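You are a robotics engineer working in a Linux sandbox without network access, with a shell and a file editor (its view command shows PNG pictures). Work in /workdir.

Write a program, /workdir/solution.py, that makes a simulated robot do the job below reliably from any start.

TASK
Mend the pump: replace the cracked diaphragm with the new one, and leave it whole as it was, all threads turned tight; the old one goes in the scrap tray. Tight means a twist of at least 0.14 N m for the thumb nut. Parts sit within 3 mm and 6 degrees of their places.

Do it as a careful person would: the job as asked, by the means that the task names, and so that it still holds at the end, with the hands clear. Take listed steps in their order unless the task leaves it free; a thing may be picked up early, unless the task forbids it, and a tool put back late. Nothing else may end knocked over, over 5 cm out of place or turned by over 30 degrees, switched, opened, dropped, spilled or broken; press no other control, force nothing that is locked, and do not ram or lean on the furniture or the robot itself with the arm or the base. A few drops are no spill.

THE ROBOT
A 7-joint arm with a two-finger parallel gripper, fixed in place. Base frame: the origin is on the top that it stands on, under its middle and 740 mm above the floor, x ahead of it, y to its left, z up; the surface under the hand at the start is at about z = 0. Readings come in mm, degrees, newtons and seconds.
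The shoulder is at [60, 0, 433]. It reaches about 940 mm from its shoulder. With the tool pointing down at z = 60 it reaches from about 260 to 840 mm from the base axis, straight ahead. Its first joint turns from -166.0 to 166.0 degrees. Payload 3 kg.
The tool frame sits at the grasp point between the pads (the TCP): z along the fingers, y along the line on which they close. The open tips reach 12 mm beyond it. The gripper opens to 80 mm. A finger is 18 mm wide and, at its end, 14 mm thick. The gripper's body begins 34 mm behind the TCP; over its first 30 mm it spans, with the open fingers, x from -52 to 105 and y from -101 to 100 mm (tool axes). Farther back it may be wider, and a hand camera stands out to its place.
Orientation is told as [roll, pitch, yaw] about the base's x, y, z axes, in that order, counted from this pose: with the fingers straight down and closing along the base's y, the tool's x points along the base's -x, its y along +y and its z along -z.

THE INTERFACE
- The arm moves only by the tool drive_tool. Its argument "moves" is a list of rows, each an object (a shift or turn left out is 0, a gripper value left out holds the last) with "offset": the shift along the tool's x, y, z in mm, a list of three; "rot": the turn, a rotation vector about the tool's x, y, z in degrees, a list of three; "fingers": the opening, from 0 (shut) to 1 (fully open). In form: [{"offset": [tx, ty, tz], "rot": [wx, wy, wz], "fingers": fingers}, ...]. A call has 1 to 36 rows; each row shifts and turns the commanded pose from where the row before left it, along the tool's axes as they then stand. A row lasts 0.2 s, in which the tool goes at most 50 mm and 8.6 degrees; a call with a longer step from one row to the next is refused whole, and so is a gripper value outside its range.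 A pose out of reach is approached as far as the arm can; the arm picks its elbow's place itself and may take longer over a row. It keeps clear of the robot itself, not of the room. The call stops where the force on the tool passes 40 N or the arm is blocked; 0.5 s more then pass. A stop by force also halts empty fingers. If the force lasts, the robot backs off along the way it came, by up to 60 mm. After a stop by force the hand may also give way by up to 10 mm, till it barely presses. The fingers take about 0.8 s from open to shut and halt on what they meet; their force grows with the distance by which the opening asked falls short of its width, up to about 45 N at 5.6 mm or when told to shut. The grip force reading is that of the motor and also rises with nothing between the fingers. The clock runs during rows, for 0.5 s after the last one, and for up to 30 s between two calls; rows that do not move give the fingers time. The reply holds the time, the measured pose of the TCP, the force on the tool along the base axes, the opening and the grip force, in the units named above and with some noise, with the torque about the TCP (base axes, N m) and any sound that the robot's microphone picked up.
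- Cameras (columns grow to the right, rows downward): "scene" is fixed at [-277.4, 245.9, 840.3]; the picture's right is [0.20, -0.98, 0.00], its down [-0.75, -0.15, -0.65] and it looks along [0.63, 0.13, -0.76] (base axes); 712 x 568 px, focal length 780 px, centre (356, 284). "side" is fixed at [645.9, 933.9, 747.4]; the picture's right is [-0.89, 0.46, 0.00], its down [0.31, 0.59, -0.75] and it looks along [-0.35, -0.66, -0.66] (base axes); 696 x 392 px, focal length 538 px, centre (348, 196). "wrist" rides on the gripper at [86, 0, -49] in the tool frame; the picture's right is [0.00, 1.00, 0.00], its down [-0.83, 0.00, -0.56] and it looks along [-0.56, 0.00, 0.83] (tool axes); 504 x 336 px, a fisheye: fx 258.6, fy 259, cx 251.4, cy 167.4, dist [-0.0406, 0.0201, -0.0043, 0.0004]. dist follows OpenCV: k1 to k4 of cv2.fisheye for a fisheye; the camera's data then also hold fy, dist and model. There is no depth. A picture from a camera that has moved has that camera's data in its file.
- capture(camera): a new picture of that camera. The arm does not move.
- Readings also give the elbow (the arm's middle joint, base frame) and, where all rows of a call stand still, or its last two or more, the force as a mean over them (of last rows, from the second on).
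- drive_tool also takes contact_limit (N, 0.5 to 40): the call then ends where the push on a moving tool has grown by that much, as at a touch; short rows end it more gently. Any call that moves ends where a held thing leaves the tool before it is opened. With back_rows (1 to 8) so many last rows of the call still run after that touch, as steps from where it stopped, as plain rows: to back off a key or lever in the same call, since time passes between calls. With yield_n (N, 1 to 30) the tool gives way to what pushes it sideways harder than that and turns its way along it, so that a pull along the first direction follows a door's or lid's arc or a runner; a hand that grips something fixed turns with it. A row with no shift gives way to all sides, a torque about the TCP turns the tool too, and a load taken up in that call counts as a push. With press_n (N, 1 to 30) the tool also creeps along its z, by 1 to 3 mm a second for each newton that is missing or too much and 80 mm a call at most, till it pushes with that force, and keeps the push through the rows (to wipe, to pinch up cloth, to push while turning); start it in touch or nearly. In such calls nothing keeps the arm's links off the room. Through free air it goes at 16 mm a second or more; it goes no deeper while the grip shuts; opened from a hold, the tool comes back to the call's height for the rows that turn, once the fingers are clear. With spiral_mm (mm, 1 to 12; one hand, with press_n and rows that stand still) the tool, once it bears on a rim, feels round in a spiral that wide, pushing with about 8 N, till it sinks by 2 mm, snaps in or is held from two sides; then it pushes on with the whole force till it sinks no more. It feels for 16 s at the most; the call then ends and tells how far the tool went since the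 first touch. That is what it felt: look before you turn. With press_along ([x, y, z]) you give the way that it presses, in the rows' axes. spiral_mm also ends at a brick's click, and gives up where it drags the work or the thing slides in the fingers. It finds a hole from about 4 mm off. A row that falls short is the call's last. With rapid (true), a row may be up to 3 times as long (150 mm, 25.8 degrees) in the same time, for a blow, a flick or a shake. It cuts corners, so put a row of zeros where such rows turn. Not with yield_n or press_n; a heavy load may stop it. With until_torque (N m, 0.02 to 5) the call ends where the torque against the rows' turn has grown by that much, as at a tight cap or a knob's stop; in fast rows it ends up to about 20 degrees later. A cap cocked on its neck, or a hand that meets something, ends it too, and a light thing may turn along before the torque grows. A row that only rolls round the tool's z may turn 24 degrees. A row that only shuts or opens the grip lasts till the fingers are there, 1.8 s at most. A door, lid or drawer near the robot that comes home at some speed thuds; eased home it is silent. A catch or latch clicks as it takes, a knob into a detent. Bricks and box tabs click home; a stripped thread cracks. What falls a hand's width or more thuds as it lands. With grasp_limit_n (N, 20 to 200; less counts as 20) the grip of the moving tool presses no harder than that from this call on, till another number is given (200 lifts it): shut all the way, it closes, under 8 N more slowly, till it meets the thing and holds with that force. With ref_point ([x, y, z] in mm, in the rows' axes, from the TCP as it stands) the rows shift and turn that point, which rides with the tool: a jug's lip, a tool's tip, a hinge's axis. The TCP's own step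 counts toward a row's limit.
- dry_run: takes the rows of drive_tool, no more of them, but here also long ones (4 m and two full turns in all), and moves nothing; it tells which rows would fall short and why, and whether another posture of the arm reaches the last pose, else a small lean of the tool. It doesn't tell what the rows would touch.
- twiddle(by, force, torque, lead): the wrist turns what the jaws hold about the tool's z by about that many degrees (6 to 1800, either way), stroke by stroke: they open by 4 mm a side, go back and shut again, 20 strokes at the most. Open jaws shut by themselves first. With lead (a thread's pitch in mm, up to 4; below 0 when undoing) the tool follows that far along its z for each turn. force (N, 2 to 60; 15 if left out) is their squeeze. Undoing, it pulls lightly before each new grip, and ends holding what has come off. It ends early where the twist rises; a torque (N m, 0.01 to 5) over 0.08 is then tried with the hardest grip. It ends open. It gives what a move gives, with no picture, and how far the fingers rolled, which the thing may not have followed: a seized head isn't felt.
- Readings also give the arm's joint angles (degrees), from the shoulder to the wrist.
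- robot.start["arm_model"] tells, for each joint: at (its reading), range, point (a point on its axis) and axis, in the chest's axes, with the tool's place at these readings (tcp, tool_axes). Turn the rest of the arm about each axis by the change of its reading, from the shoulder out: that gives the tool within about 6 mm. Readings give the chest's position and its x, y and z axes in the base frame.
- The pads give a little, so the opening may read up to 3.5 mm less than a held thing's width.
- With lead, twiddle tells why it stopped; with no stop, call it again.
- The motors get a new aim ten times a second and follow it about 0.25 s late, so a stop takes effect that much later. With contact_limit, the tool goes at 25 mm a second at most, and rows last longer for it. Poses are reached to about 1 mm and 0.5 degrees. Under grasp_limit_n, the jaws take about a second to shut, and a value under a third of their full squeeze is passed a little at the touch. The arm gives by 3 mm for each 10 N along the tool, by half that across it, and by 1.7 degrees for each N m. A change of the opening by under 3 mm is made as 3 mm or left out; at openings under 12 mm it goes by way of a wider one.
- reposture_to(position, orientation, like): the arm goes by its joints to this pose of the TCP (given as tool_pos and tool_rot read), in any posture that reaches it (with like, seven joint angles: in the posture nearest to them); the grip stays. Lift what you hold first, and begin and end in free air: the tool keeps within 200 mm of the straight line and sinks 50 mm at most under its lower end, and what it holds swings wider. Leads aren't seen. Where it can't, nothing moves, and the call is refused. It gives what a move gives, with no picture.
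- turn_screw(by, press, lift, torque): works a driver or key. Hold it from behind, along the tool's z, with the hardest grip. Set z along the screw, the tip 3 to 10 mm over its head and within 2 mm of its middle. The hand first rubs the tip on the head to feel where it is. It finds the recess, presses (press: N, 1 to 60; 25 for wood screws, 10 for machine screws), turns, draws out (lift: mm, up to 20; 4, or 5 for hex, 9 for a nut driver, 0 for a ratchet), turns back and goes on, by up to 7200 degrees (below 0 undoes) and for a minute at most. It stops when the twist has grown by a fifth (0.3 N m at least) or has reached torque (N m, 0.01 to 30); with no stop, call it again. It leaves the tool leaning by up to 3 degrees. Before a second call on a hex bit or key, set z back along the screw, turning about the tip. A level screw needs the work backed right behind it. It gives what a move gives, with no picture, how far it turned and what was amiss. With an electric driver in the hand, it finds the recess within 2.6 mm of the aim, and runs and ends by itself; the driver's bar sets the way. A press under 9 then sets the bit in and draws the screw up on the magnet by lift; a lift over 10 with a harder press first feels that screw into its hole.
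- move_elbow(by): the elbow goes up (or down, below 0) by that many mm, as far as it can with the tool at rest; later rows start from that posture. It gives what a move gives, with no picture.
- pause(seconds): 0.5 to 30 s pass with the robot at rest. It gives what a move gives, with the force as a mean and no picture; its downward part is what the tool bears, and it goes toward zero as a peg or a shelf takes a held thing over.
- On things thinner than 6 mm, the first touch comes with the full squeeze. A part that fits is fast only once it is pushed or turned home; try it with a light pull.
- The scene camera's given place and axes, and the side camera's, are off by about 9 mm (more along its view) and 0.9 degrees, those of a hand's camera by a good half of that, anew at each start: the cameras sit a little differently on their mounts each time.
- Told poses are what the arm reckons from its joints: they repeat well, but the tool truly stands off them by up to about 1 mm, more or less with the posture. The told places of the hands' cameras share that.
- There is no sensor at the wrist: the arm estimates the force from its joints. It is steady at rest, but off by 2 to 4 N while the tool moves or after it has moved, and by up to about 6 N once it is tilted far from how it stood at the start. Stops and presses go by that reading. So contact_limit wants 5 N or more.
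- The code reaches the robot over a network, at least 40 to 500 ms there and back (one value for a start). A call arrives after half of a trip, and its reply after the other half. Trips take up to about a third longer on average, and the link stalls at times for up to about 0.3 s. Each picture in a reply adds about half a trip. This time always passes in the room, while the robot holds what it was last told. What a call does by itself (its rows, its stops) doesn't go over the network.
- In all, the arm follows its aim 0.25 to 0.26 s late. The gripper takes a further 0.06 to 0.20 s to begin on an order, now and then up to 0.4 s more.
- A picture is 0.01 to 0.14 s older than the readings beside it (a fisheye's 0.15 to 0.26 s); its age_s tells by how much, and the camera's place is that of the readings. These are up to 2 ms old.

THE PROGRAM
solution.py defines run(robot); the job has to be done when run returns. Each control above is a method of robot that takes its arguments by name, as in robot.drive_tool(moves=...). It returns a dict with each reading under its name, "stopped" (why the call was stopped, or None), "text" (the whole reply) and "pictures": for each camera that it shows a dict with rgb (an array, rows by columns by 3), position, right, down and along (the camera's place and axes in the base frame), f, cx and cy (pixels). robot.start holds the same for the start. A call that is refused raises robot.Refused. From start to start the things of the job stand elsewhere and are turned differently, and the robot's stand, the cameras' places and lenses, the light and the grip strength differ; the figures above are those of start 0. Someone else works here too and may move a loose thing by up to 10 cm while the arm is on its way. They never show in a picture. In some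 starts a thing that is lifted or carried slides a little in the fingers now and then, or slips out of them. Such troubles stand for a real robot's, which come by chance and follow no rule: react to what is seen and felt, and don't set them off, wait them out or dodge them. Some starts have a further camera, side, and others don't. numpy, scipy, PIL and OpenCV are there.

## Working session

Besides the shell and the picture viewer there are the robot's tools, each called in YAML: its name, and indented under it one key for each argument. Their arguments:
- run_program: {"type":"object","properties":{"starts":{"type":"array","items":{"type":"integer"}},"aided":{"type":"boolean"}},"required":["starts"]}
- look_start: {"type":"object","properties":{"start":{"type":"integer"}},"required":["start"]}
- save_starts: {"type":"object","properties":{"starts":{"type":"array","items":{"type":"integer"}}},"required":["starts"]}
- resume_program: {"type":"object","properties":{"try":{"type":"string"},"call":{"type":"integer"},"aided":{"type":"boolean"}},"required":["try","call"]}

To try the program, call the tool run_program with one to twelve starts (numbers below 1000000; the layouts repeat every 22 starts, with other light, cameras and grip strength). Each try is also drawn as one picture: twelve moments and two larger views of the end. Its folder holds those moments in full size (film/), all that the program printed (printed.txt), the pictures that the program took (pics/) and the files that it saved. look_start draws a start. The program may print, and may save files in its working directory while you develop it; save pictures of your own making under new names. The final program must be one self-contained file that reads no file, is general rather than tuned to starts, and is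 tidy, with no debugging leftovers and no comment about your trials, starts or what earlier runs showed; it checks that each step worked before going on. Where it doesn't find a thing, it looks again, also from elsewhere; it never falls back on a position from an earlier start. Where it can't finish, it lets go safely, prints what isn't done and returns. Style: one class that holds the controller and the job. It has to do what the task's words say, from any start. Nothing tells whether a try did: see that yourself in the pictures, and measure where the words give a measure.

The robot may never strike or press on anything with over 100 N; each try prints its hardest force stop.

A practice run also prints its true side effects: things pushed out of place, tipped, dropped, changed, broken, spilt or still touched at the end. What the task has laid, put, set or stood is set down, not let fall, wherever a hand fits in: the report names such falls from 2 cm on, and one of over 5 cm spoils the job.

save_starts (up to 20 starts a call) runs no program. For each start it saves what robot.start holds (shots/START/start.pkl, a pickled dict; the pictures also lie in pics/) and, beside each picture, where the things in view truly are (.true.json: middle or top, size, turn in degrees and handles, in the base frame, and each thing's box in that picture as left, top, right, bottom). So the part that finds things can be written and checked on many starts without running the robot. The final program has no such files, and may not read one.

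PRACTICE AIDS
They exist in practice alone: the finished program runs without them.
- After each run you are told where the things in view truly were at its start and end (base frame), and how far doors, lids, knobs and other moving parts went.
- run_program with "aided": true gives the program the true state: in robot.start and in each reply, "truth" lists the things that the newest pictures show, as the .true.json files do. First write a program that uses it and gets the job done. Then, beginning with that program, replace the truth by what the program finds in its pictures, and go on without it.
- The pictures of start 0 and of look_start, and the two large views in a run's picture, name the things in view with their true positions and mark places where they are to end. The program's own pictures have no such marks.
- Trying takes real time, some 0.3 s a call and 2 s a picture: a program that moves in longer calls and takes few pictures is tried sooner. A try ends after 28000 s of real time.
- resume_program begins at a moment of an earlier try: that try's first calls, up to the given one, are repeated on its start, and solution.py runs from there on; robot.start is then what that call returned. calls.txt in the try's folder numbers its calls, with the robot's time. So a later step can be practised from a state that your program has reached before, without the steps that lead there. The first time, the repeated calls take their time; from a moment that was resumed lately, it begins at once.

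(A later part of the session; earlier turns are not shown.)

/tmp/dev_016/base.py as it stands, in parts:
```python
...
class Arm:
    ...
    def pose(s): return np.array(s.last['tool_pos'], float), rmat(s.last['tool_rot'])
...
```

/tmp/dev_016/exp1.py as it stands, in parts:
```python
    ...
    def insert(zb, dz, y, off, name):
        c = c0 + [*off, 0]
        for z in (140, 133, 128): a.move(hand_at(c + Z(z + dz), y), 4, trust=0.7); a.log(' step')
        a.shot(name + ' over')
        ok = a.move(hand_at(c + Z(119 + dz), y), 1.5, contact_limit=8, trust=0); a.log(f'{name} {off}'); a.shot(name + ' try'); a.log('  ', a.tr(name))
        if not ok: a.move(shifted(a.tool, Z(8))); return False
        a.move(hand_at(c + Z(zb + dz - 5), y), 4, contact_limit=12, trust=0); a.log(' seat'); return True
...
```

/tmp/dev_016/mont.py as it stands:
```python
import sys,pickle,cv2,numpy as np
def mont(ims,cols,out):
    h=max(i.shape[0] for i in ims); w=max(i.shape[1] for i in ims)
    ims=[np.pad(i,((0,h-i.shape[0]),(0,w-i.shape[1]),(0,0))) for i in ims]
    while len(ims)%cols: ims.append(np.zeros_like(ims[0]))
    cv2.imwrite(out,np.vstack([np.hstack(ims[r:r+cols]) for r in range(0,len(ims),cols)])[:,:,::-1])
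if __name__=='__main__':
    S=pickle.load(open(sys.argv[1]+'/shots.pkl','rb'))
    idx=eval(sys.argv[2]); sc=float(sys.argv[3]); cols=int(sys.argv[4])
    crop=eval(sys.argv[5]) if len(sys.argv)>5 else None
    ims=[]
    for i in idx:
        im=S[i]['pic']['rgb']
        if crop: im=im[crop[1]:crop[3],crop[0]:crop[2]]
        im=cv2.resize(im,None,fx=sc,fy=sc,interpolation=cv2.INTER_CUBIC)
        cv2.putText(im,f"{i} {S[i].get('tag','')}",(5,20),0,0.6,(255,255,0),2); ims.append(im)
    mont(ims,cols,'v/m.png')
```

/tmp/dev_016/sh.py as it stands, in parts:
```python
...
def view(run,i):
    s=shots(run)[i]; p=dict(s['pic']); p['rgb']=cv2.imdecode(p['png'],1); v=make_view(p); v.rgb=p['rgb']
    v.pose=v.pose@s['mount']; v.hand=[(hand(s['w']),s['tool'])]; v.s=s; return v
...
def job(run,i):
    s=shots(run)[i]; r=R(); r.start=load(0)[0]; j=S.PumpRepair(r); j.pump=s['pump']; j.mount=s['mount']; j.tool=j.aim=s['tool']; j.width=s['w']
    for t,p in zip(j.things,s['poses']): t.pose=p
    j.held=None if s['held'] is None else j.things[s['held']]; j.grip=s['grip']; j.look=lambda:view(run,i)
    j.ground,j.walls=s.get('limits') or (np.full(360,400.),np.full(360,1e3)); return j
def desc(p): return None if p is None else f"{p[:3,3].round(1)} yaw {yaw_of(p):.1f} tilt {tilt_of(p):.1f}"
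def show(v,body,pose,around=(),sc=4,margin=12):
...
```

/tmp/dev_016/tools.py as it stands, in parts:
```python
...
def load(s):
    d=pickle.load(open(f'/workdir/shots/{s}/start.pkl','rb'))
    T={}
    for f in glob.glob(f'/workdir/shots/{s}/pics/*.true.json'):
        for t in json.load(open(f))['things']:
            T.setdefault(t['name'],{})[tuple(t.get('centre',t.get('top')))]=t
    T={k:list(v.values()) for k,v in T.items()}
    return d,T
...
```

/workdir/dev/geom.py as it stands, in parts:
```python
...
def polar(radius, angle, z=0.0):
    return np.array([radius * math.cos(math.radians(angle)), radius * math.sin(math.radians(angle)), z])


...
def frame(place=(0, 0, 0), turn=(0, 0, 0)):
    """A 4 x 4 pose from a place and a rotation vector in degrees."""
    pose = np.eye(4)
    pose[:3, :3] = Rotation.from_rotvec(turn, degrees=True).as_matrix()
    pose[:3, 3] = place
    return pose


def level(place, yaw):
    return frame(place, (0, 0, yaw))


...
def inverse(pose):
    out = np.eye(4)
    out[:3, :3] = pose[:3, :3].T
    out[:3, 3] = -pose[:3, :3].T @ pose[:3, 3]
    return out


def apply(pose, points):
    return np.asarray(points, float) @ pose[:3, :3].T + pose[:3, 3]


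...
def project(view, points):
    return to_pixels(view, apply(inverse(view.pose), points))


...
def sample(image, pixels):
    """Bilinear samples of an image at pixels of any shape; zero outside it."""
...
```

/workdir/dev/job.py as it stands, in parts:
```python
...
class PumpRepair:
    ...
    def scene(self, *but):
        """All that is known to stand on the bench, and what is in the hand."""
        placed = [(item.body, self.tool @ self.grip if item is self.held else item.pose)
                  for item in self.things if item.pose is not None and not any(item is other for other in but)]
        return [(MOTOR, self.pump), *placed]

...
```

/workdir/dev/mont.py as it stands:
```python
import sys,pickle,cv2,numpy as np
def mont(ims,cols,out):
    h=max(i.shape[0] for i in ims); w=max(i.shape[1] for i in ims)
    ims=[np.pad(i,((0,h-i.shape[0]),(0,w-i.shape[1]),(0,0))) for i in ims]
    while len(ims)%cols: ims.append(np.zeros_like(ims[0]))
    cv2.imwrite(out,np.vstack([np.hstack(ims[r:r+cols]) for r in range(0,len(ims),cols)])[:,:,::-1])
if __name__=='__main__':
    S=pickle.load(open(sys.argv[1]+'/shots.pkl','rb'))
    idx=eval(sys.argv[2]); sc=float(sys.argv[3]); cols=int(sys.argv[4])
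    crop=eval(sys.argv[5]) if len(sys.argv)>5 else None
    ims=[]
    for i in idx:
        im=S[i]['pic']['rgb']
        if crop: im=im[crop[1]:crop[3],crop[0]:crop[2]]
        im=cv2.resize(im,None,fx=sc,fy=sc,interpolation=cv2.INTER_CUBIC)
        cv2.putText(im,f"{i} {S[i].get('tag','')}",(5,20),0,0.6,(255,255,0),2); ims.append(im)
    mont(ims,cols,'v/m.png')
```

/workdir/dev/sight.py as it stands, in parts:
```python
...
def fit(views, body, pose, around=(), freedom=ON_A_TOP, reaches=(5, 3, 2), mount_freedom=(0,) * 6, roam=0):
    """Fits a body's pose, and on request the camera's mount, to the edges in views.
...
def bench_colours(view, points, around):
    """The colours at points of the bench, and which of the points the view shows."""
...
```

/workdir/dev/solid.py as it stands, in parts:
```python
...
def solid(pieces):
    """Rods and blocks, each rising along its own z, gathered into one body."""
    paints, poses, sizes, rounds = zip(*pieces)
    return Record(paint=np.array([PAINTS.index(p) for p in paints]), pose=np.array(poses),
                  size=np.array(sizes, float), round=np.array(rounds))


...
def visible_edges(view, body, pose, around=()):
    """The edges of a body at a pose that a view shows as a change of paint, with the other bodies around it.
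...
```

```bash
cd /workdir; cat dev/sh.py; cat /tmp/t9.py; cat dev/odd.py; tail -30 runs/017_start13/log.txt
```

```text
"""offline access to dbg shots: view(run,i), job(run,i)"""
import sys,pickle,cv2,numpy as np
sys.path.insert(0,'/workdir'); sys.path.insert(0,'/workdir/dev')
import solution as S
from solution import *
from mont import mont
from tools import load
np.set_printoptions(precision=2,suppress=True,linewidth=160)
_c={}
def shots(run):
    if run not in _c: _c[run]=pickle.load(open(f'/workdir/runs/{run}/shots.pkl','rb'))
    return _c[run]
def view(run,i):
    s=shots(run)[i]; p=dict(s['pic']); p['rgb']=cv2.imdecode(p['png'],1); v=make_view(p); v.rgb=p['rgb']
    v.pose=v.pose@s['mount']; v.hand=[(hand(s['w']),s['tool'])]; v.s=s; return v
class R:
    def dry_run(s,moves): return dict(text='ok')
def job(run,i):
    s=shots(run)[i]; r=R(); r.start=load(0)[0]; j=S.PumpRepair(r); j.pump=s['pump']; j.mount=s['mount']; j.tool=j.aim=s['tool']; j.width=s['w']
    for t,p in zip(j.things,s['poses']): t.pose=p
    j.held=None if s['held'] is None else j.things[s['held']]; j.grip=s['grip']; j.look=lambda:view(run,i)
    j.ground,j.walls=s.get('limits') or (np.full(360,400.),np.full(360,1e3)); return j
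def desc(p): return None if p is None else f"{p[:3,3].round(1)} yaw {yaw_of(p):.1f} tilt {tilt_of(p):.1f}"
def show(v,body,pose,around=(),sc=4,margin=12):
    im=cv2.resize((255*(v.rgb/255.)**.7).astype(np.uint8),None,fx=sc,fy=sc,interpolation=cv2.INTER_CUBIC)
    e=visible_edges(v,body,pose,around); f=lambda u:(int(round((u[0]+.5)*sc-.5)),int(round((u[1]+.5)*sc-.5)))
    if not len(e.pixel): return im[:10,:10]
    t,c=trace(v,e,3)
    for u,w,k in zip(e.pixel,t,c):
        if k>.3: cv2.circle(im,f(w),1,(255,0,0),-1)
        cv2.circle(im,f(u),1,(0,255,0) if k>.3 else (0,200,255),-1)
    a=np.maximum(e.pixel.min(0)-margin,0).astype(int)*sc; b=(e.pixel.max(0)+margin).astype(int)*sc
    return im[a[1]:b[1],a[0]:b[0]].copy()
if __name__=='__main__':
    run=sys.argv[1]; sc=float(sys.argv[3]); crop=eval(sys.argv[5]) if len(sys.argv)>5 else None; ims=[]
    for i in eval(sys.argv[2]):
        v=view(run,i); im=v.rgb if not crop else v.rgb[crop[1]:crop[3],crop[0]:crop[2]]
        im=cv2.resize(im,None,fx=sc,fy=sc,interpolation=cv2.INTER_CUBIC); cv2.putText(im,f"{i} {v.s['tag']}",(5,20),0,0.6,(255,255,0),2); ims.append(im)
    mont(ims,int(sys.argv[4]),'/workdir/v/m.png')
import sys; sys.path.insert(0,'/workdir/dev')
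from sh import *
run='017_start13'; j=job(run,66); it=j.nuts[2]; print(desc(it.pose), [t for t in view(run,66).s['truth'] if t['name']=='thumb nut'][-1])
print('margin',margin(j.walls,j.pump[:3,3],it.pose[:3,3]), apply(inverse(j.pump),it.pose[:3,3]))
print(sorted([round(j.room([t],o,it),1) for t,o,c in j.nut_grips(it)])[-8:])
"""irregular events of runs: odd.py PREFIX"""
import sys,glob,re,collections
for r in sorted(glob.glob(f'/workdir/runs/{sys.argv[1]}*')):
    L=open(r+'/log.txt').read().splitlines(); c=collections.Counter(l.split()[1] for l in L if len(l.split())>1)
    dry=open(r+'/calls.txt').read().count('dry_run')
    print('==',r.split('/')[-1],'picks',c['pick'],'parks',c['park'],'unwind',c['unwind'],'recog',c['recognise='],'dry',dry,'|',open(r+'/printed.txt').read().strip()[:70])
    for l in L:
        if re.search(r'SHORT|dropped|CLUMSY|SOUND|(pick|grip|down|nut|tighten)= False|at_home.*False|blocked|passed|Error|File',l) or (' ! ' in l and not re.search('F changed|torque g|held thing',l)): print('  ',re.sub(' +',' ',l)[:120])
466 bring pump  
469  locate= pump #53 (177.7,372.3,0.0 y87.3 t0.0)
469  pick pump #53
469   best_grip= pump (177.7,372.3,13.5 y-242.7 t0.0v) 70 
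480  thread_on
480   measure_grip= True #55 (-0.6,0.6,13.5 y29.8 t0.7v) w55.7
484   measure_grip= True #56 (-0.1,-0.1,13.6 y29.8 t0.3v) w55.7
491   ! [343.2, 364.8, 123.1] 75 w 55.7 q 18 -2 row 4: F changed by 
496  locate= pump #57 (342.6,364.6,109.5 y45.2 t0.0)
501  at_home= pump (342.9,364.5,109.0 y44.9 t0.0) #58#59 True 0.82(342.8,364.9,109.1 y45.1 t0.2)
501 screw_on thumb 90
503  locate= thumb #60 (444.2,493.1,0.0 y-263.2 t0.0)
503  pick thumb #60
503   best_grip= thumb (444.2,493.1,26.0 y90.0 t0.0v) 36 
515  start_nut 90
520   measure_grip= True #62 (-2.3,-0.1,25.3 y-6.8 t0.8v) w23.8
526   ! [316.3, 394.1, 147.7] -126 w 23.8 q 49 -137 row 8: F changed by 
531   pull_test= True F -8.1 z 147.4
583 screw_on thumb 210
585  locate= thumb #63 (379.6,523.3,0.0 y-256.3 t0.0)
585  pick thumb #63
585   best_grip= thumb (379.6,523.3,26.0 y-255.0 t0.0v) 37 
598  start_nut 210
603   measure_grip= True #65 (-1.7,-0.3,25.1 y1.3 t0.7v) w24.1
609   ! [333.7, 326.3, 148.5] -133 w 24.1 q 48 -137 row 7: F changed by 
614   pull_test= True F -9.0 z 148.0
666 screw_on thumb 330
669  locate= thumb #66 (113.3,451.3,26.1 y-206.2 t0.0v)
669  pick thumb #66
669 withdraw
```

```bash
cd /workdir; python3 /tmp/t9.py; cat shots/13/*scene*.true.json | python3 -c "
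import json,sys
d=json.load(sys.stdin)
for t in (d if isinstance(d,list) else d.get('things',d)): print(t)
" | cut -c1-260; ls shots/13 shots/13/pics; ls runs/017_start13 runs/017_start13/film
```

```text
[113.3 451.8  26.1] yaw -180.3 tilt 180.0 {'name': 'thumb nut', 'centre': [114.0, 451.0, 13.0], 'size': [25.0, 25.0, 26.0], 'yaw': 137.0, 'tilt': 180, 'foot_top_z': [0.0, 26.0]}
margin 754.3400503366263 [-101.01  223.93   26.05]
[np.float64(-6.1), np.float64(-5.9), np.float64(-5.1), np.float64(-4.9), np.float64(-3.5), np.float64(-2.8), np.float64(-2.1), np.float64(2.9)]
shots/13:
pics
start.pkl

shots/13/pics:
000_scene.json
000_scene.png
000_scene.true.json
000_side.json
000_side.png
000_side.true.json
000_wrist.json
000_wrist.png
000_wrist.true.json
runs/017_start13:
calls.txt
film
film.png
log.txt
pics
printed.txt
shots.pkl
solution.py

runs/017_start13/film:
00_0s.png
01_26s.png
02_62s.png
03_87s.png
04_113s.png
05_159s.png
06_218s.png
07_271s.png
08_336s.png
09_418s.png
10_550s.png
11_673s.pngcat: 'shots/13/*scene*.true.json': No such file or directory
Traceback (most recent call last):
  File "<string>", line 3, in <module>
    d=json.load(sys.stdin)
json.decoder.JSONDecodeError: Expecting value: line 1 column 1 (char 0)
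```

View /workdir/start0/pics/000_scene.png

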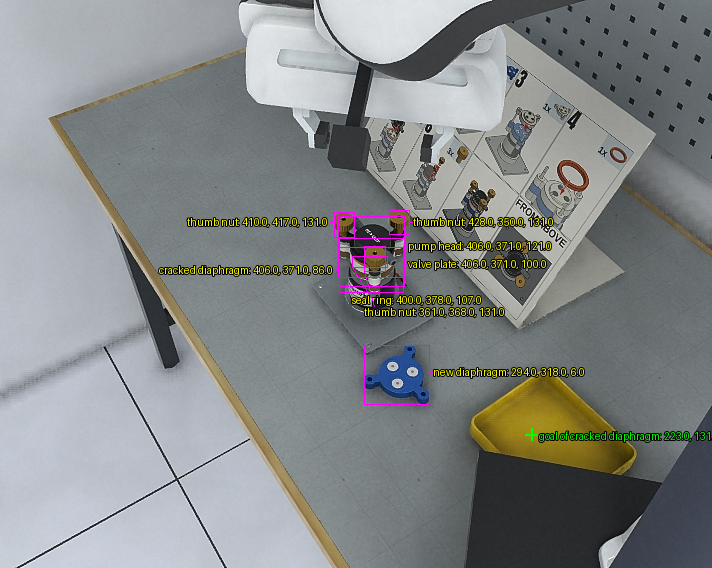

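```bash
cd /workdir; python3 - <<'E'
import json
d=json.load(open('shots/13/pics/000_scene.true.json'))
print(type(d)); 
for t in (d if isinstance(d,list) else d.get('things',d)): print(str(t)[:200])
E
cat /tmp/t7.py; cat dev/tools.py | head -40
```

```text
<class 'dict'>
{'name': 'new diaphragm', 'centre': [269.0, 242.0, 6.0], 'size': [84.0, 76.0, 12.0], 'yaw': -87.0, 'tilt': 0, 'foot_top_z': [0.0, 12.0], 'box': [293, 266, 325, 298]}
{'name': 'valve plate', 'centre': [336.0, 371.0, 100.0], 'size': [84.0, 76.0, 16.0], 'yaw': 45.0, 'tilt': 0, 'foot_top_z': [92.0, 108.0], 'box': [324, 264, 379, 300]}
{'name': 'seal ring', 'centre': [343.0, 364.0, 107.0], 'size': [54.0, 54.0, 5.0], 'yaw': 45.0, 'tilt': 0, 'foot_top_z': [104.0, 109.0], 'box': [329, 276, 366, 285]}
{'name': 'pump head', 'centre': [336.0, 371.0, 121.0], 'size': [92.0, 76.0, 23.0], 'yaw': 45.0, 'tilt': 0, 'foot_top_z': [109.0, 132.0], 'box': [323, 246, 379, 290]}
{'name': 'thumb nut', 'centre': [315.0, 393.0, 131.0], 'size': [25.0, 25.0, 26.0], 'yaw': 45.0, 'tilt': 0, 'foot_top_z': [118.0, 144.0], 'box': [366, 245, 383, 267]}
{'name': 'thumb nut', 'centre': [333.0, 326.0, 131.0], 'size': [25.0, 25.0, 26.0], 'yaw': 45.0, 'tilt': 0, 'foot_top_z': [118.0, 144.0], 'box': [320, 238, 337, 259]}
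{'name': 'thumb nut', 'centre': [382.0, 375.0, 131.0], 'size': [25.0, 25.0, 26.0], 'yaw': 45.0, 'tilt': 0, 'foot_top_z': [118.0, 144.0], 'box': [330, 261, 348, 284]}
{'name': 'cracked diaphragm', 'centre': [336.0, 371.0, 86.0], 'size': [84.0, 76.0, 12.0], 'yaw': 45.0, 'tilt': 0, 'foot_top_z': [80.0, 92.0], 'box': [324, 273, 378, 307]}
{'name': 'scrap', 'top': [520.0, 612.0, 4.0], 'size': [144.0, 124.0], 'yaw': 48.0}
import sys,time; sys.path.insert(0,'/workdir/dev'); sys.path.insert(0,'/workdir')
import solution as S, pickle, numpy as np, cv2
from mont import mont
from tools import load
class R: 
    def dry_run(s,moves): return dict(text='ok')
ims=[]
for st in (0,1,6,8,14,16,18):
    V,P,T=pickle.load(open(f'/tmp/sv{st}.pkl','rb')); r=R(); r.start=load(st)[0]; j=S.PumpRepair(r); t=time.time()
    for v in V: v.hand=[(S.hand(80),v.tool)]
    j.pump=P; j.find_pump=lambda:V[:3]; j.survey(); t1=time.time()-t
    nd=T['new diaphragm'][0]; tr=T['scrap'][0]; ax=np.array(nd['centre'][:2])-S.polar(9.75,nd['yaw']+90)[:2]
    print(st,f'{t1:.1f}s new',j.new.pose is not None and ((j.new.pose[:2,3]-ax).round(1),round(S.wrap(S.yaw_of(j.new.pose)-nd['yaw'],120),1)),'tray',j.tray.pose is not None and ((j.tray.pose[:2,3]-tr['top'][:2]).round(1),round(S.wrap(S.yaw_of(j.tray.pose)-tr['yaw'],180),1)),end=' ')
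    g=np.arange(-400,400,2.); X,Y=np.meshgrid(g,-g); W=S.apply(P,np.stack([X,Y,0*X],-1))
    im=np.max([S.sample(v.rgb,S.project(v,W)) for v in V[:3]],0).copy(); px=lambda p:tuple(int(u) for u in S.apply(S.inverse(P),p)[:2]*[.5,-.5]+200)
    for a in range(360):
        cv2.circle(im,px(P[:3,3]+S.polar(j.ground[a],a)),1,(255,0,0) if j.walls[a]<999 else (0,255,0),-1)
    for p in j.nuts+[j.head,j.valve,j.old]:
        s=next(j.free_spots(p),None)
        if s is None: print('NOSPOT',end=' '); continue
        p.pose=S.level(s,0); cv2.circle(im,px(s),6 if p.body is S.NUT else 23,(255,255,0),1)
    t=time.time(); g=j.best_grip(j.new)[0]; print(round(S.wrist_strain(g)),round(180-S.tilt_of(g)),round(j.room([g],70,j.new),1),f"{time.time()-t:.1f}s")
    ims.append(im)
mont(ims,4,'/workdir/v/m.png')
import pickle,json,glob,numpy as np,cv2
from mont import mont
def load(s):
    d=pickle.load(open(f'/workdir/shots/{s}/start.pkl','rb'))
    T={}
    for f in glob.glob(f'/workdir/shots/{s}/pics/*.true.json'):
        for t in json.load(open(f))['things']:
            T.setdefault(t['name'],{})[tuple(t.get('centre',t.get('top')))]=t
    T={k:list(v.values()) for k,v in T.items()}
    return d,T
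def pump_true(T):
    h=T['pump head'][0]; y=np.radians(h['yaw'])
    if len(T['thumb nut'])==3: c=np.mean([t['centre'][:2] for t in T['thumb nut']],0)
    else: c=np.array(h['centre'][:2])-9.75*np.array([-np.sin(y),np.cos(y)])
    return c,h['yaw']
def project(p,X):
    C=np.array([p['right'],p['down'],p['along']]); q=(X-np.array(p['position']))@C.T
    if p.get('model')=='fisheye':
        r=np.hypot(q[...,0],q[...,1])+1e-9; th=np.arctan2(r,q[...,2]); k=p['dist']; t2=th*th
        d=th*(1+t2*(k[0]+t2*(k[1]+t2*(k[2]+t2*k[3]))))/r
        return np.stack([p['cx']+p['f']*d*q[...,0],p['cy']+p['fy']*d*q[...,1]],-1)
    z=np.maximum(q[...,2],1e-3)
    return np.stack([p['cx']+p['f']*q[...,0]/z,p['cy']+p['f']*q[...,1]/z],-1)
def ortho(p,c,yaw,xr,yr,res,z=0):
    xs=np.arange(xr[0],xr[1],res); ys=np.arange(yr[1],yr[0],-res); X,Y=np.meshgrid(xs,ys); a=np.radians(yaw)
    W=np.stack([c[0]+X*np.cos(a)-Y*np.sin(a),c[1]+X*np.sin(a)+Y*np.cos(a),0*X+z],-1)
    uv=project(p,W).astype(np.float32)
    return cv2.remap(p['rgb'],uv[...,0],uv[...,1],cv2.INTER_CUBIC)
```

```bash
cd /workdir; cat > /tmp/t10.py <<'E'
import sys; sys.path.insert(0,'/workdir/dev')
from sh import *
ims=[]
for run in ['017_start13','017_start0','017_start2','017_start8','017_start14','017_start16','017_start20','016_start1']:
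    j=job(run,8)
    steps=np.arange(-400,401,2.)
    pts=apply(j.pump,np.stack([*np.meshgrid(steps,-steps),np.zeros((len(steps),)*2)],-1))
    acc=np.zeros(pts.shape); n=np.zeros(pts.shape[:2])
    for i in range(3):
        v=view(run,i); v.pose=v.pose@j.mount
        px=project(v,pts); c,sh_=bench_colours(v,pts,[])
        acc+=sample(v.rgb,px)*sh_[...,None]; n+=sh_
    im=(acc/np.maximum(n,1)[...,None]).astype(np.uint8).copy()
    for lim,col in ((j.ground,(0,255,0)),(j.walls,(255,0,0))):
        for a in range(360):
            p=apply(inverse(j.pump),j.pump[:3,3]+polar(lim[a],a))
            cv2.circle(im,(int(p[0]/2+200),int(200-p[1]/2)),1,col,-1)
    cv2.putText(im,run,(5,15),0,.5,(255,255,0),1); ims.append(im)
mont(ims,4,'/workdir/v/m.png')
E
python3 /tmp/t10.py
```

```text
(no output)
```

View /workdir/v/m.png

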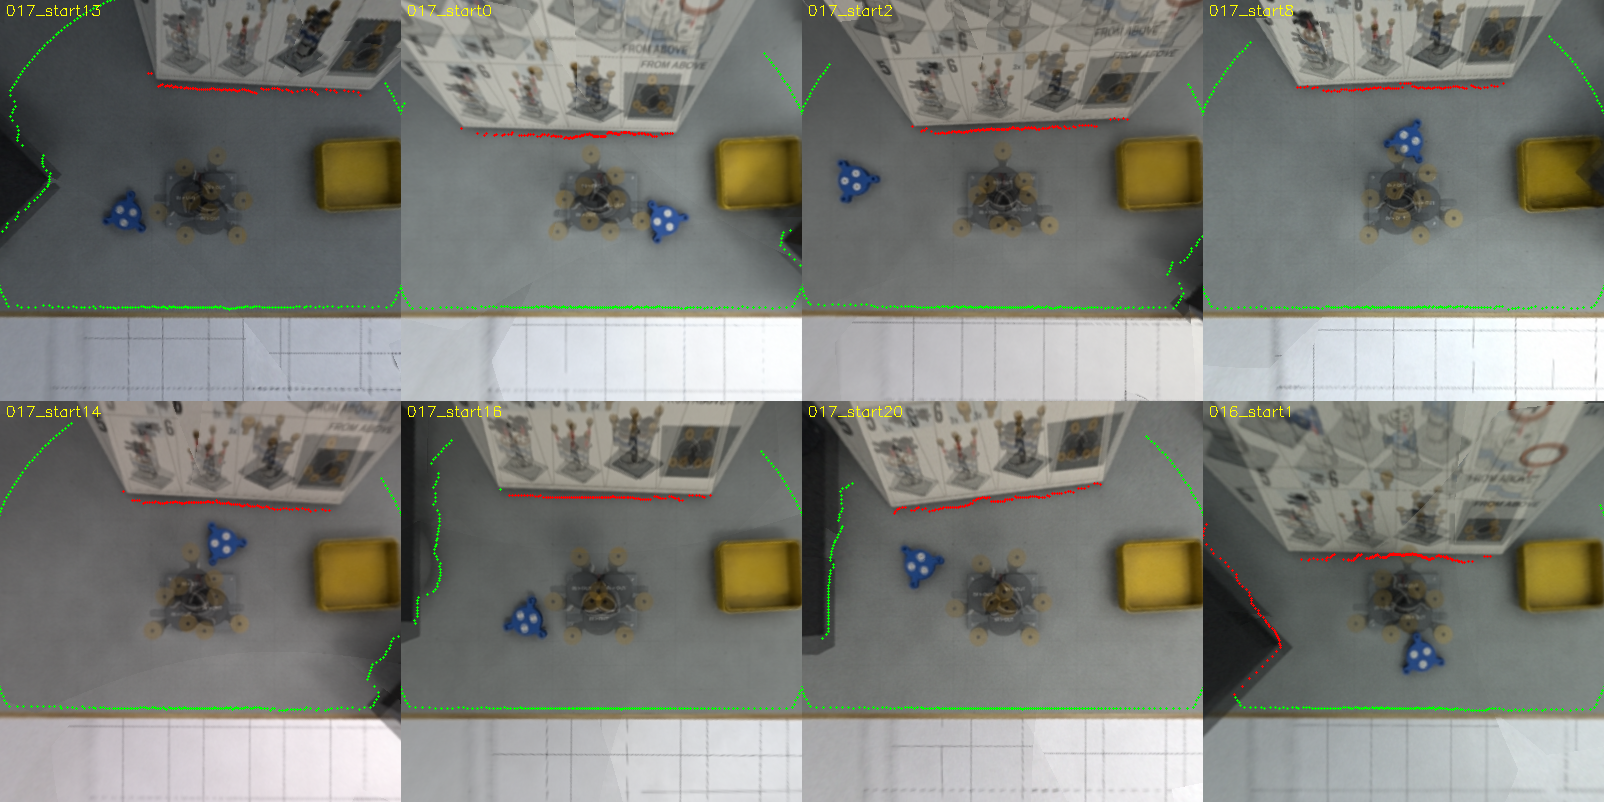

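```bash
cd /workdir; python3 - <<'E'
import sys; sys.path.insert(0,'/workdir/dev')
from sh import *
ims=[]
for st in (0,5,13,1,20,8):
    d,T=load(st)
    p=d['pictures']
    k='side' if 'side' in p else 'scene'
    ims.append(cv2.resize(np.asarray(p[k]['rgb']),(696,392 if k=='side' else 555))[:392])
mont(ims,2,'/workdir/v/m.png')
E
```

```text
(no output)
```

View /workdir/v/m.png

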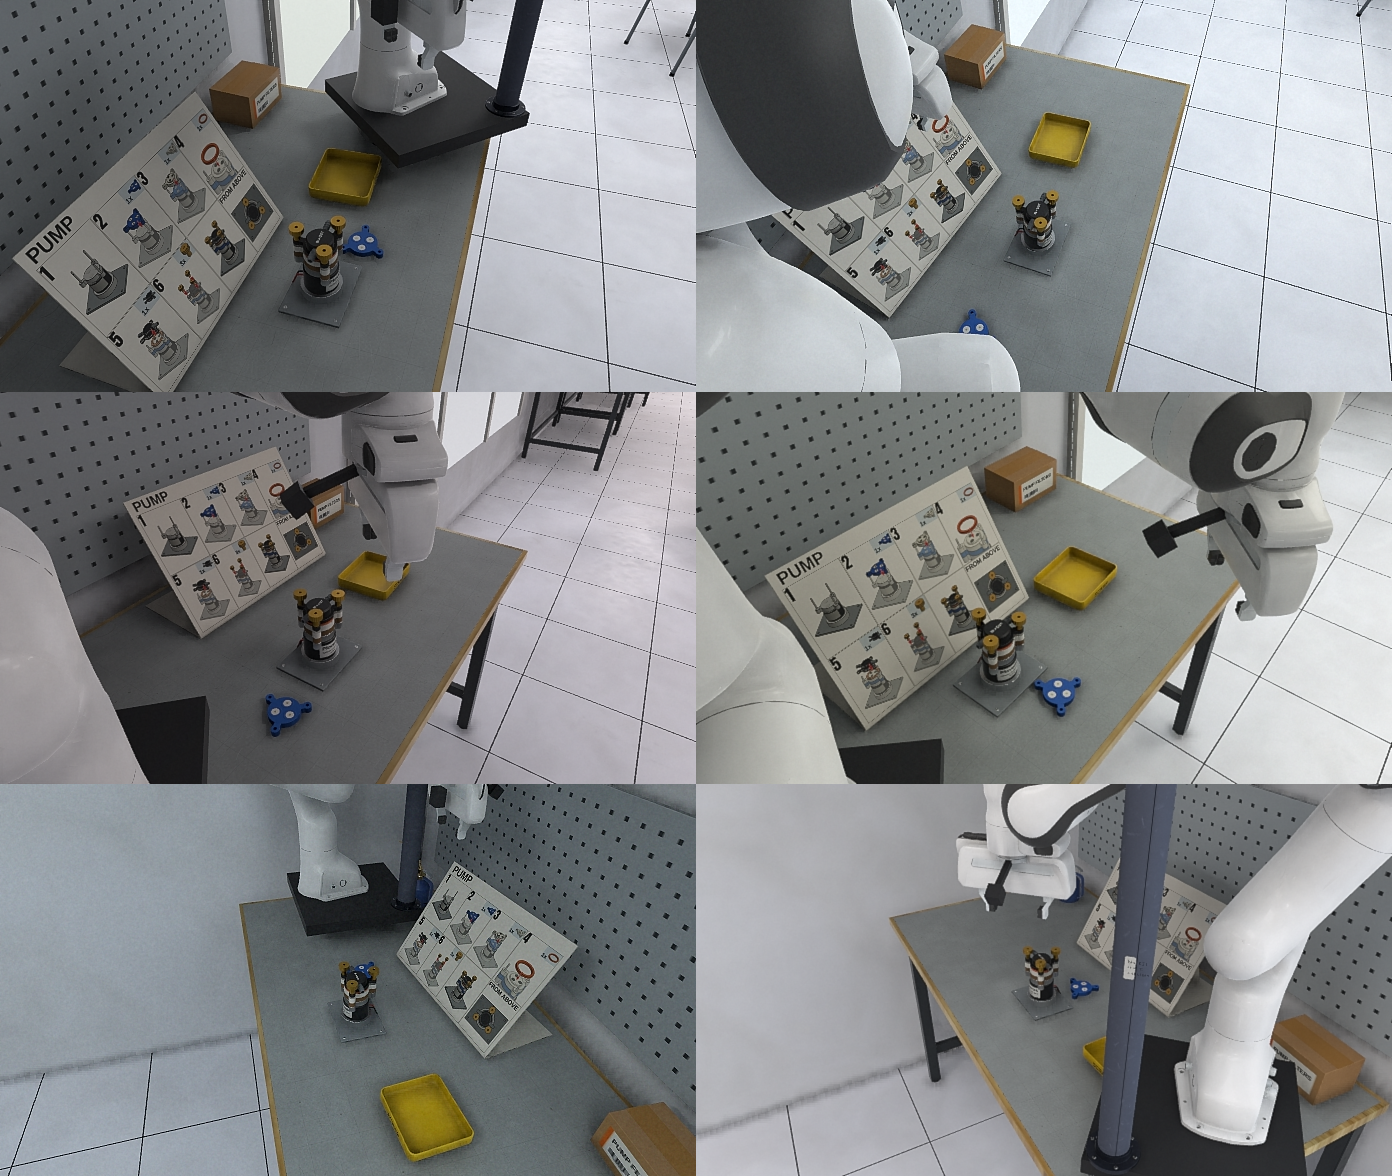

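```bash
cd /workdir; cat > /tmp/t11.py <<'E'
import sys; sys.path.insert(0,'/workdir/dev')
from sh import *
def card(w=210,L=297,lean=26): return solid([('white',frame(turn=(-lean,0,0)),(w,1.5,L),False)])
ims=[]
for run in ['017_start13','017_start0','017_start2','017_start8','017_start14','017_start16','017_start20','016_start1']:
    j=job(run,8); c=j.pump[:3,3]
    V=[view(run,i) for i in range(6)]
    for v in V: v.pose=v.pose@j.mount
    pts=np.array([apply(inverse(j.pump),c+polar(j.walls[a],a)) for a in range(360) if j.walls[a]<999]); pts=pts[pts[:,1]>60]; pts=pts[pts[:,0]>-260]
    k,b=np.polyfit(pts[:,0],pts[:,1],1); xm=(pts[:,0].min()+pts[:,0].max())/2
    g=j.pump@level((xm,k*xm+b+15,0),np.degrees(np.arctan(k)))
    out=[]
    for lean in (20,22,24,26,28,30):
        f=fit(V[:3],card(lean=lean),g,j.scene(),reaches=(10,6,3,2)); out.append((round(f.score,2),lean,f))
    s,lean,f=max(out,key=lambda o:o[0])
    print(run,[o[0] for o in out],lean,desc(inverse(g)@f.pose),desc(inverse(j.pump)@f.pose))
    v=max(V[:3],key=lambda v:len(visible_edges(v,card(lean=lean),f.pose).pixel))
    ims.append(show(v,card(lean=lean),f.pose,j.scene(),sc=1,margin=30))
mont(ims,3,'/workdir/v/m.png')
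E
python3 /tmp/t11.py
```

```text
017_start13 [0.68, 0.7, 0.73, 0.78, 0.84, 0.75] 28 [12.4 -3.   0. ] yaw -1.1 tilt 0.0 [122.  232.3   0. ] yaw -3.2 tilt 0.0
017_start0 [0.46, 0.49, 0.53, 0.59, 0.68, 0.59] 28 [-10.1  -1.9   0. ] yaw -2.0 tilt 0.0 [-61.7 142.6   0. ] yaw -1.4 tilt 0.0
017_start2 [0.56, 0.59, 0.64, 0.72, 0.87, 0.79] 28 [-0.9 -0.2  0. ] yaw -0.7 tilt 0.0 [ 34.6 157.9   0. ] yaw 2.1 tilt 0.0
017_start8 [0.51, 0.51, 0.55, 0.63, 0.77, 0.61] 28 [ 7.4 -0.8  0. ] yaw 1.2 tilt 0.0 [  2.7 238.4   0. ] yaw 2.2 tilt 0.0
017_start14 [0.48, 0.5, 0.54, 0.62, 0.76, 0.58] 28 [12.6 -0.2  0. ] yaw 0.1 tilt 0.0 [ 66.  206.5   0. ] yaw -3.1 tilt 0.0
017_start16 [0.51, 0.57, 0.63, 0.71, 0.72, 0.55] 28 [-10.6  -1.2   0. ] yaw -1.4 tilt 0.0 [  7.2 221.2   0. ] yaw -1.9 tilt 0.0
017_start20 [0.51, 0.54, 0.61, 0.7, 0.71, 0.52] 28 [-2.8 -1.7  0. ] yaw -0.0 tilt 0.0 [-11.6 214.7   0. ] yaw 7.0 tilt 0.0
016_start1 [0.42, 0.42, 0.45, 0.47, 0.55, 0.46] 28 [-2.  -4.7  0. ] yaw -0.7 tilt 0.0 [-16.5  98.4   0. ] yaw -0.9 tilt 0.0
```

View /workdir/v/m.png

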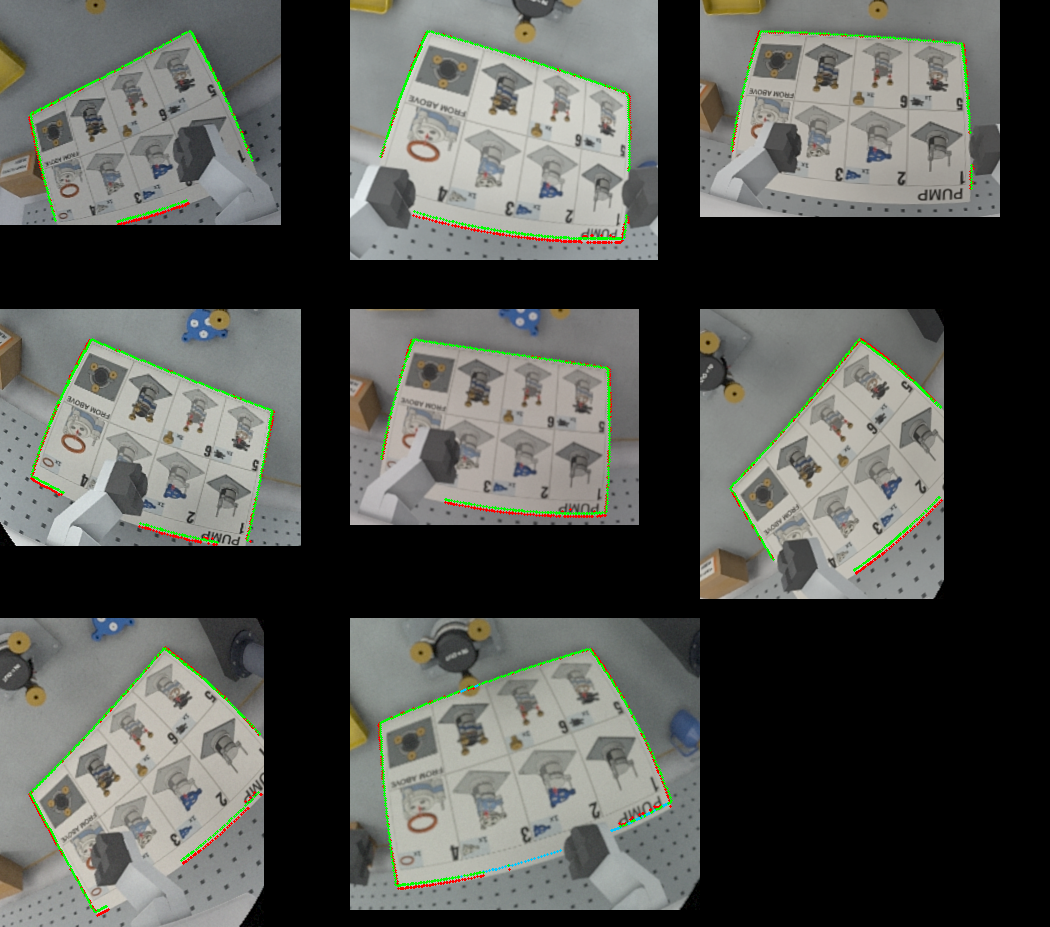

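```bash
cd /workdir; for s in 0 14 8 20 13; do echo == $s; grep -A6 ' scrap$' runs/017_start$s/log.txt | cut -c1-130; done; grep -n dry_run runs/017_start0/calls.txt | sed -n '30,33p' | cut -c1-300; head -3 runs/017_start0/calls.txt | cut -c1-200; sed -n 1,40p runs/013_start0/log.txt | cut -c1-200 | head -30
```

```text
== 0
374  scrap
377   locate= scrap #32 (222.9,129.9,0.0 y48.3 t0.0)
377   measure_grip= True #33 (0.6,0.0,14.0 y-90.1 t0.7v) w55.5
377   set_down (257.0,153.1,31.4 y51.6 t24.0v) 4
438    measure_grip= True #34 (1.3,0.0,14.0 y-90.0 t0.7v) w55.5
442    ! [257.2, 152.8, 30.4] 54 w 55.5 q -17 -51 row 7: F changed by 
452  recognise= #35#36 cracked 0.78(254.5,150.5,4.0 y-217.4 t0.0) 
== 14
334  scrap
338   locate= scrap #32 (293.2,60.6,0.0 y48.2 t0.0)
338   measure_grip= True #33 (0.5,0.9,14.4 y-89.9 t0.8v) w55.8
338   set_down (327.3,83.7,26.8 y46.8 t12.0v) 4
354    measure_grip= True #34 (1.0,1.2,13.3 y-89.9 t1.1v) w55.8
358    ! [327.6, 83.4, 27.1] 48 w 55.8 q -6 -83 row 7: F changed by 
366  recognise= #35#36 cracked 0.87(326.5,85.1,4.0 y-223.9 t0.0) 
== 8
342  scrap
345   locate= scrap #32 (152.6,200.8,-0.0 y48.0 t0.0)
345   measure_grip= True #33 (-0.7,-0.2,14.0 y-90.3 t0.0v) w55.4
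345   set_down (165.2,229.8,28.6 y65.4 t24.0v) 4
353    measure_grip= True #34 (-0.2,0.1,12.7 y-89.6 t20.7v) w55.6
357    ! [165.4, 230.1, 34.1] 66 w 55.6 q 8 23 row 7: F changed by 
365  recognise= #35#36 cracked 0.77(162.4,224.3,4.0 y-204.8 t0.0) 
== 20
346  scrap
351   locate= scrap #32 (34.6,799.5,0.0 y-266.9 t0.0)
351   measure_grip= True #33 (0.1,-0.9,13.4 y29.8 t0.3v) w55.6
351   set_down (34.6,799.5,25.5 y-238.7 t12.0v) 4
358    measure_grip= True #34 (-0.8,0.0,13.9 y29.9 t0.4v) w55.6
372  recognise= #35#36 cracked 0.93(30.5,799.8,4.0 y-269.0 t0.0) 
372  locate= cracked #35#36 (30.5,799.8,4.0 y-269.0 t0.0)
== 13
346  scrap
351   locate= scrap #33 (519.9,611.9,-0.0 y47.7 t0.0)
351   measure_grip= True #34 (-0.4,0.2,12.7 y29.9 t0.4v) w55.7
351   set_down (519.9,611.9,25.4 y82.5 t12.0v) 4
363    measure_grip= True #35 (-0.0,0.0,13.3 y29.6 t0.5v) w55.7
378  recognise= #36#37 cracked 0.98(517.6,613.2,4.0 y52.1 t0.0) 
378  locate= cracked #36#37 (517.6,613.2,4.0 y52.1 t0.0)
180:180 388.1 s dry_run
181:181 388.5 s dry_run
182:182 388.9 s dry_run
183:183 389.3 s dry_run
1 3.6 s drive_tool
2 3.9 s capture
3 6.2 s drive_tool
s 3.3 [391.9, 358.9, 380.0] [-0.1, -0.2, -27.6] F [0.1, 0.4, 1.2] T 0.0 w 79.9 g 0.1 q -2.7 75.3 
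s 6.0 [390.7, 359.4, 379.8] [0.2, 0.0, 92.5] F [-0.5, 2.0, 1.9] T 0.1 w 79.9 g 0.0 q -6.3 -44.6 
s 8.6 [390.8, 359.5, 379.7] [0.2, 0.1, -147.6] F [2.1, 0.4, 1.6] T 0.02 w 79.9 g 0.0 q -16.0 -163.1 
n 12.7 [425.0, 382.8, 189.6] [0.2, 0.0, -147.8] F [0.7, -0.5, 1.8] T 0.05 w 79.9 g 0.0 q -14.4 -173.4 
n 17.4 [371.5, 412.9, 190.1] [0.1, -0.4, 92.0] F [1.3, 1.3, 1.6] T 0.08 w 79.9 g 0.1 q -35.0 -59.6 
n 22.0 [372.8, 353.0, 190.4] [0.1, 0.1, -27.7] F [1.5, -0.3, 1.9] T 0.03 w 79.9 g 0.1 q -58.4 41.4 
0 0 [223. 131.  18.] 0 ['body', 'body', 'body', 'body', 'body', 'body', 'OK', 'OK', 'jnt']
0 0 [223. 131.  22.] 12 ['body', 'body', 'body', 'body', 'body', 'body', 'OK', 'OK', 'OK']
0 0 [223. 131.  26.] 24 ['OK', 'body', 'OK', 'OK', 'body', 'body', 'OK', 'OK', 'OK']
-25 0 [240. 150.  18.] 0 ['body', 'body', 'body', 'OK', 'body', 'body', 'OK', 'OK', 'OK']
-25 0 [240. 150.  22.] 12 ['OK', 'body', 'OK', 'OK', 'body', 'OK', 'OK', 'OK', 'OK']
-25 0 [240. 150.  26.] 24 ['OK', 'OK', 'OK', 'OK', 'OK', 'OK', 'OK', 'OK', 'OK']
-38 0 [248. 159.  18.] 0 ['OK', 'body', 'body', 'OK', 'body', 'OK', 'OK', 'OK', 'OK']
-38 0 [248. 159.  22.] 12 ['OK', 'OK', 'OK', 'OK', 'OK', 'OK', 'OK', 'OK', 'OK']
-38 0 [248. 159.  26.] 24 ['OK', 'OK', 'OK', 'OK', 'OK', 'OK', 'OK', 'OK', 'OK']
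-30 18 [256. 141.  18.] 0 ['OK', 'body', 'OK', 'OK', 'OK', 'OK', 'OK', 'OK', 'OK']
-30 18 [256. 141.  22.] 12 ['OK', 'OK', 'OK', 'OK', 'OK', 'OK', 'OK', 'OK', 'OK']
-30 18 [256. 141.  26.] 24 ['OK', 'OK', 'OK', 'OK', 'OK', 'OK', 'OK', 'OK', 'OK']
-30 -18 [230. 165.  18.] 0 ['body', 'body', 'body', 'body', 'body', 'body', 'OK', 'body', 'OK']
-30 -18 [230. 165.  22.] 12 ['body', 'body', 'body', 'body', 'body', 'body', 'OK', 'OK', 'OK']
-30 -18 [230. 165.  26.] 24 ['OK', 'OK', 'OK', 'OK', 'body', 'OK', 'OK', 'OK', 'OK']
```

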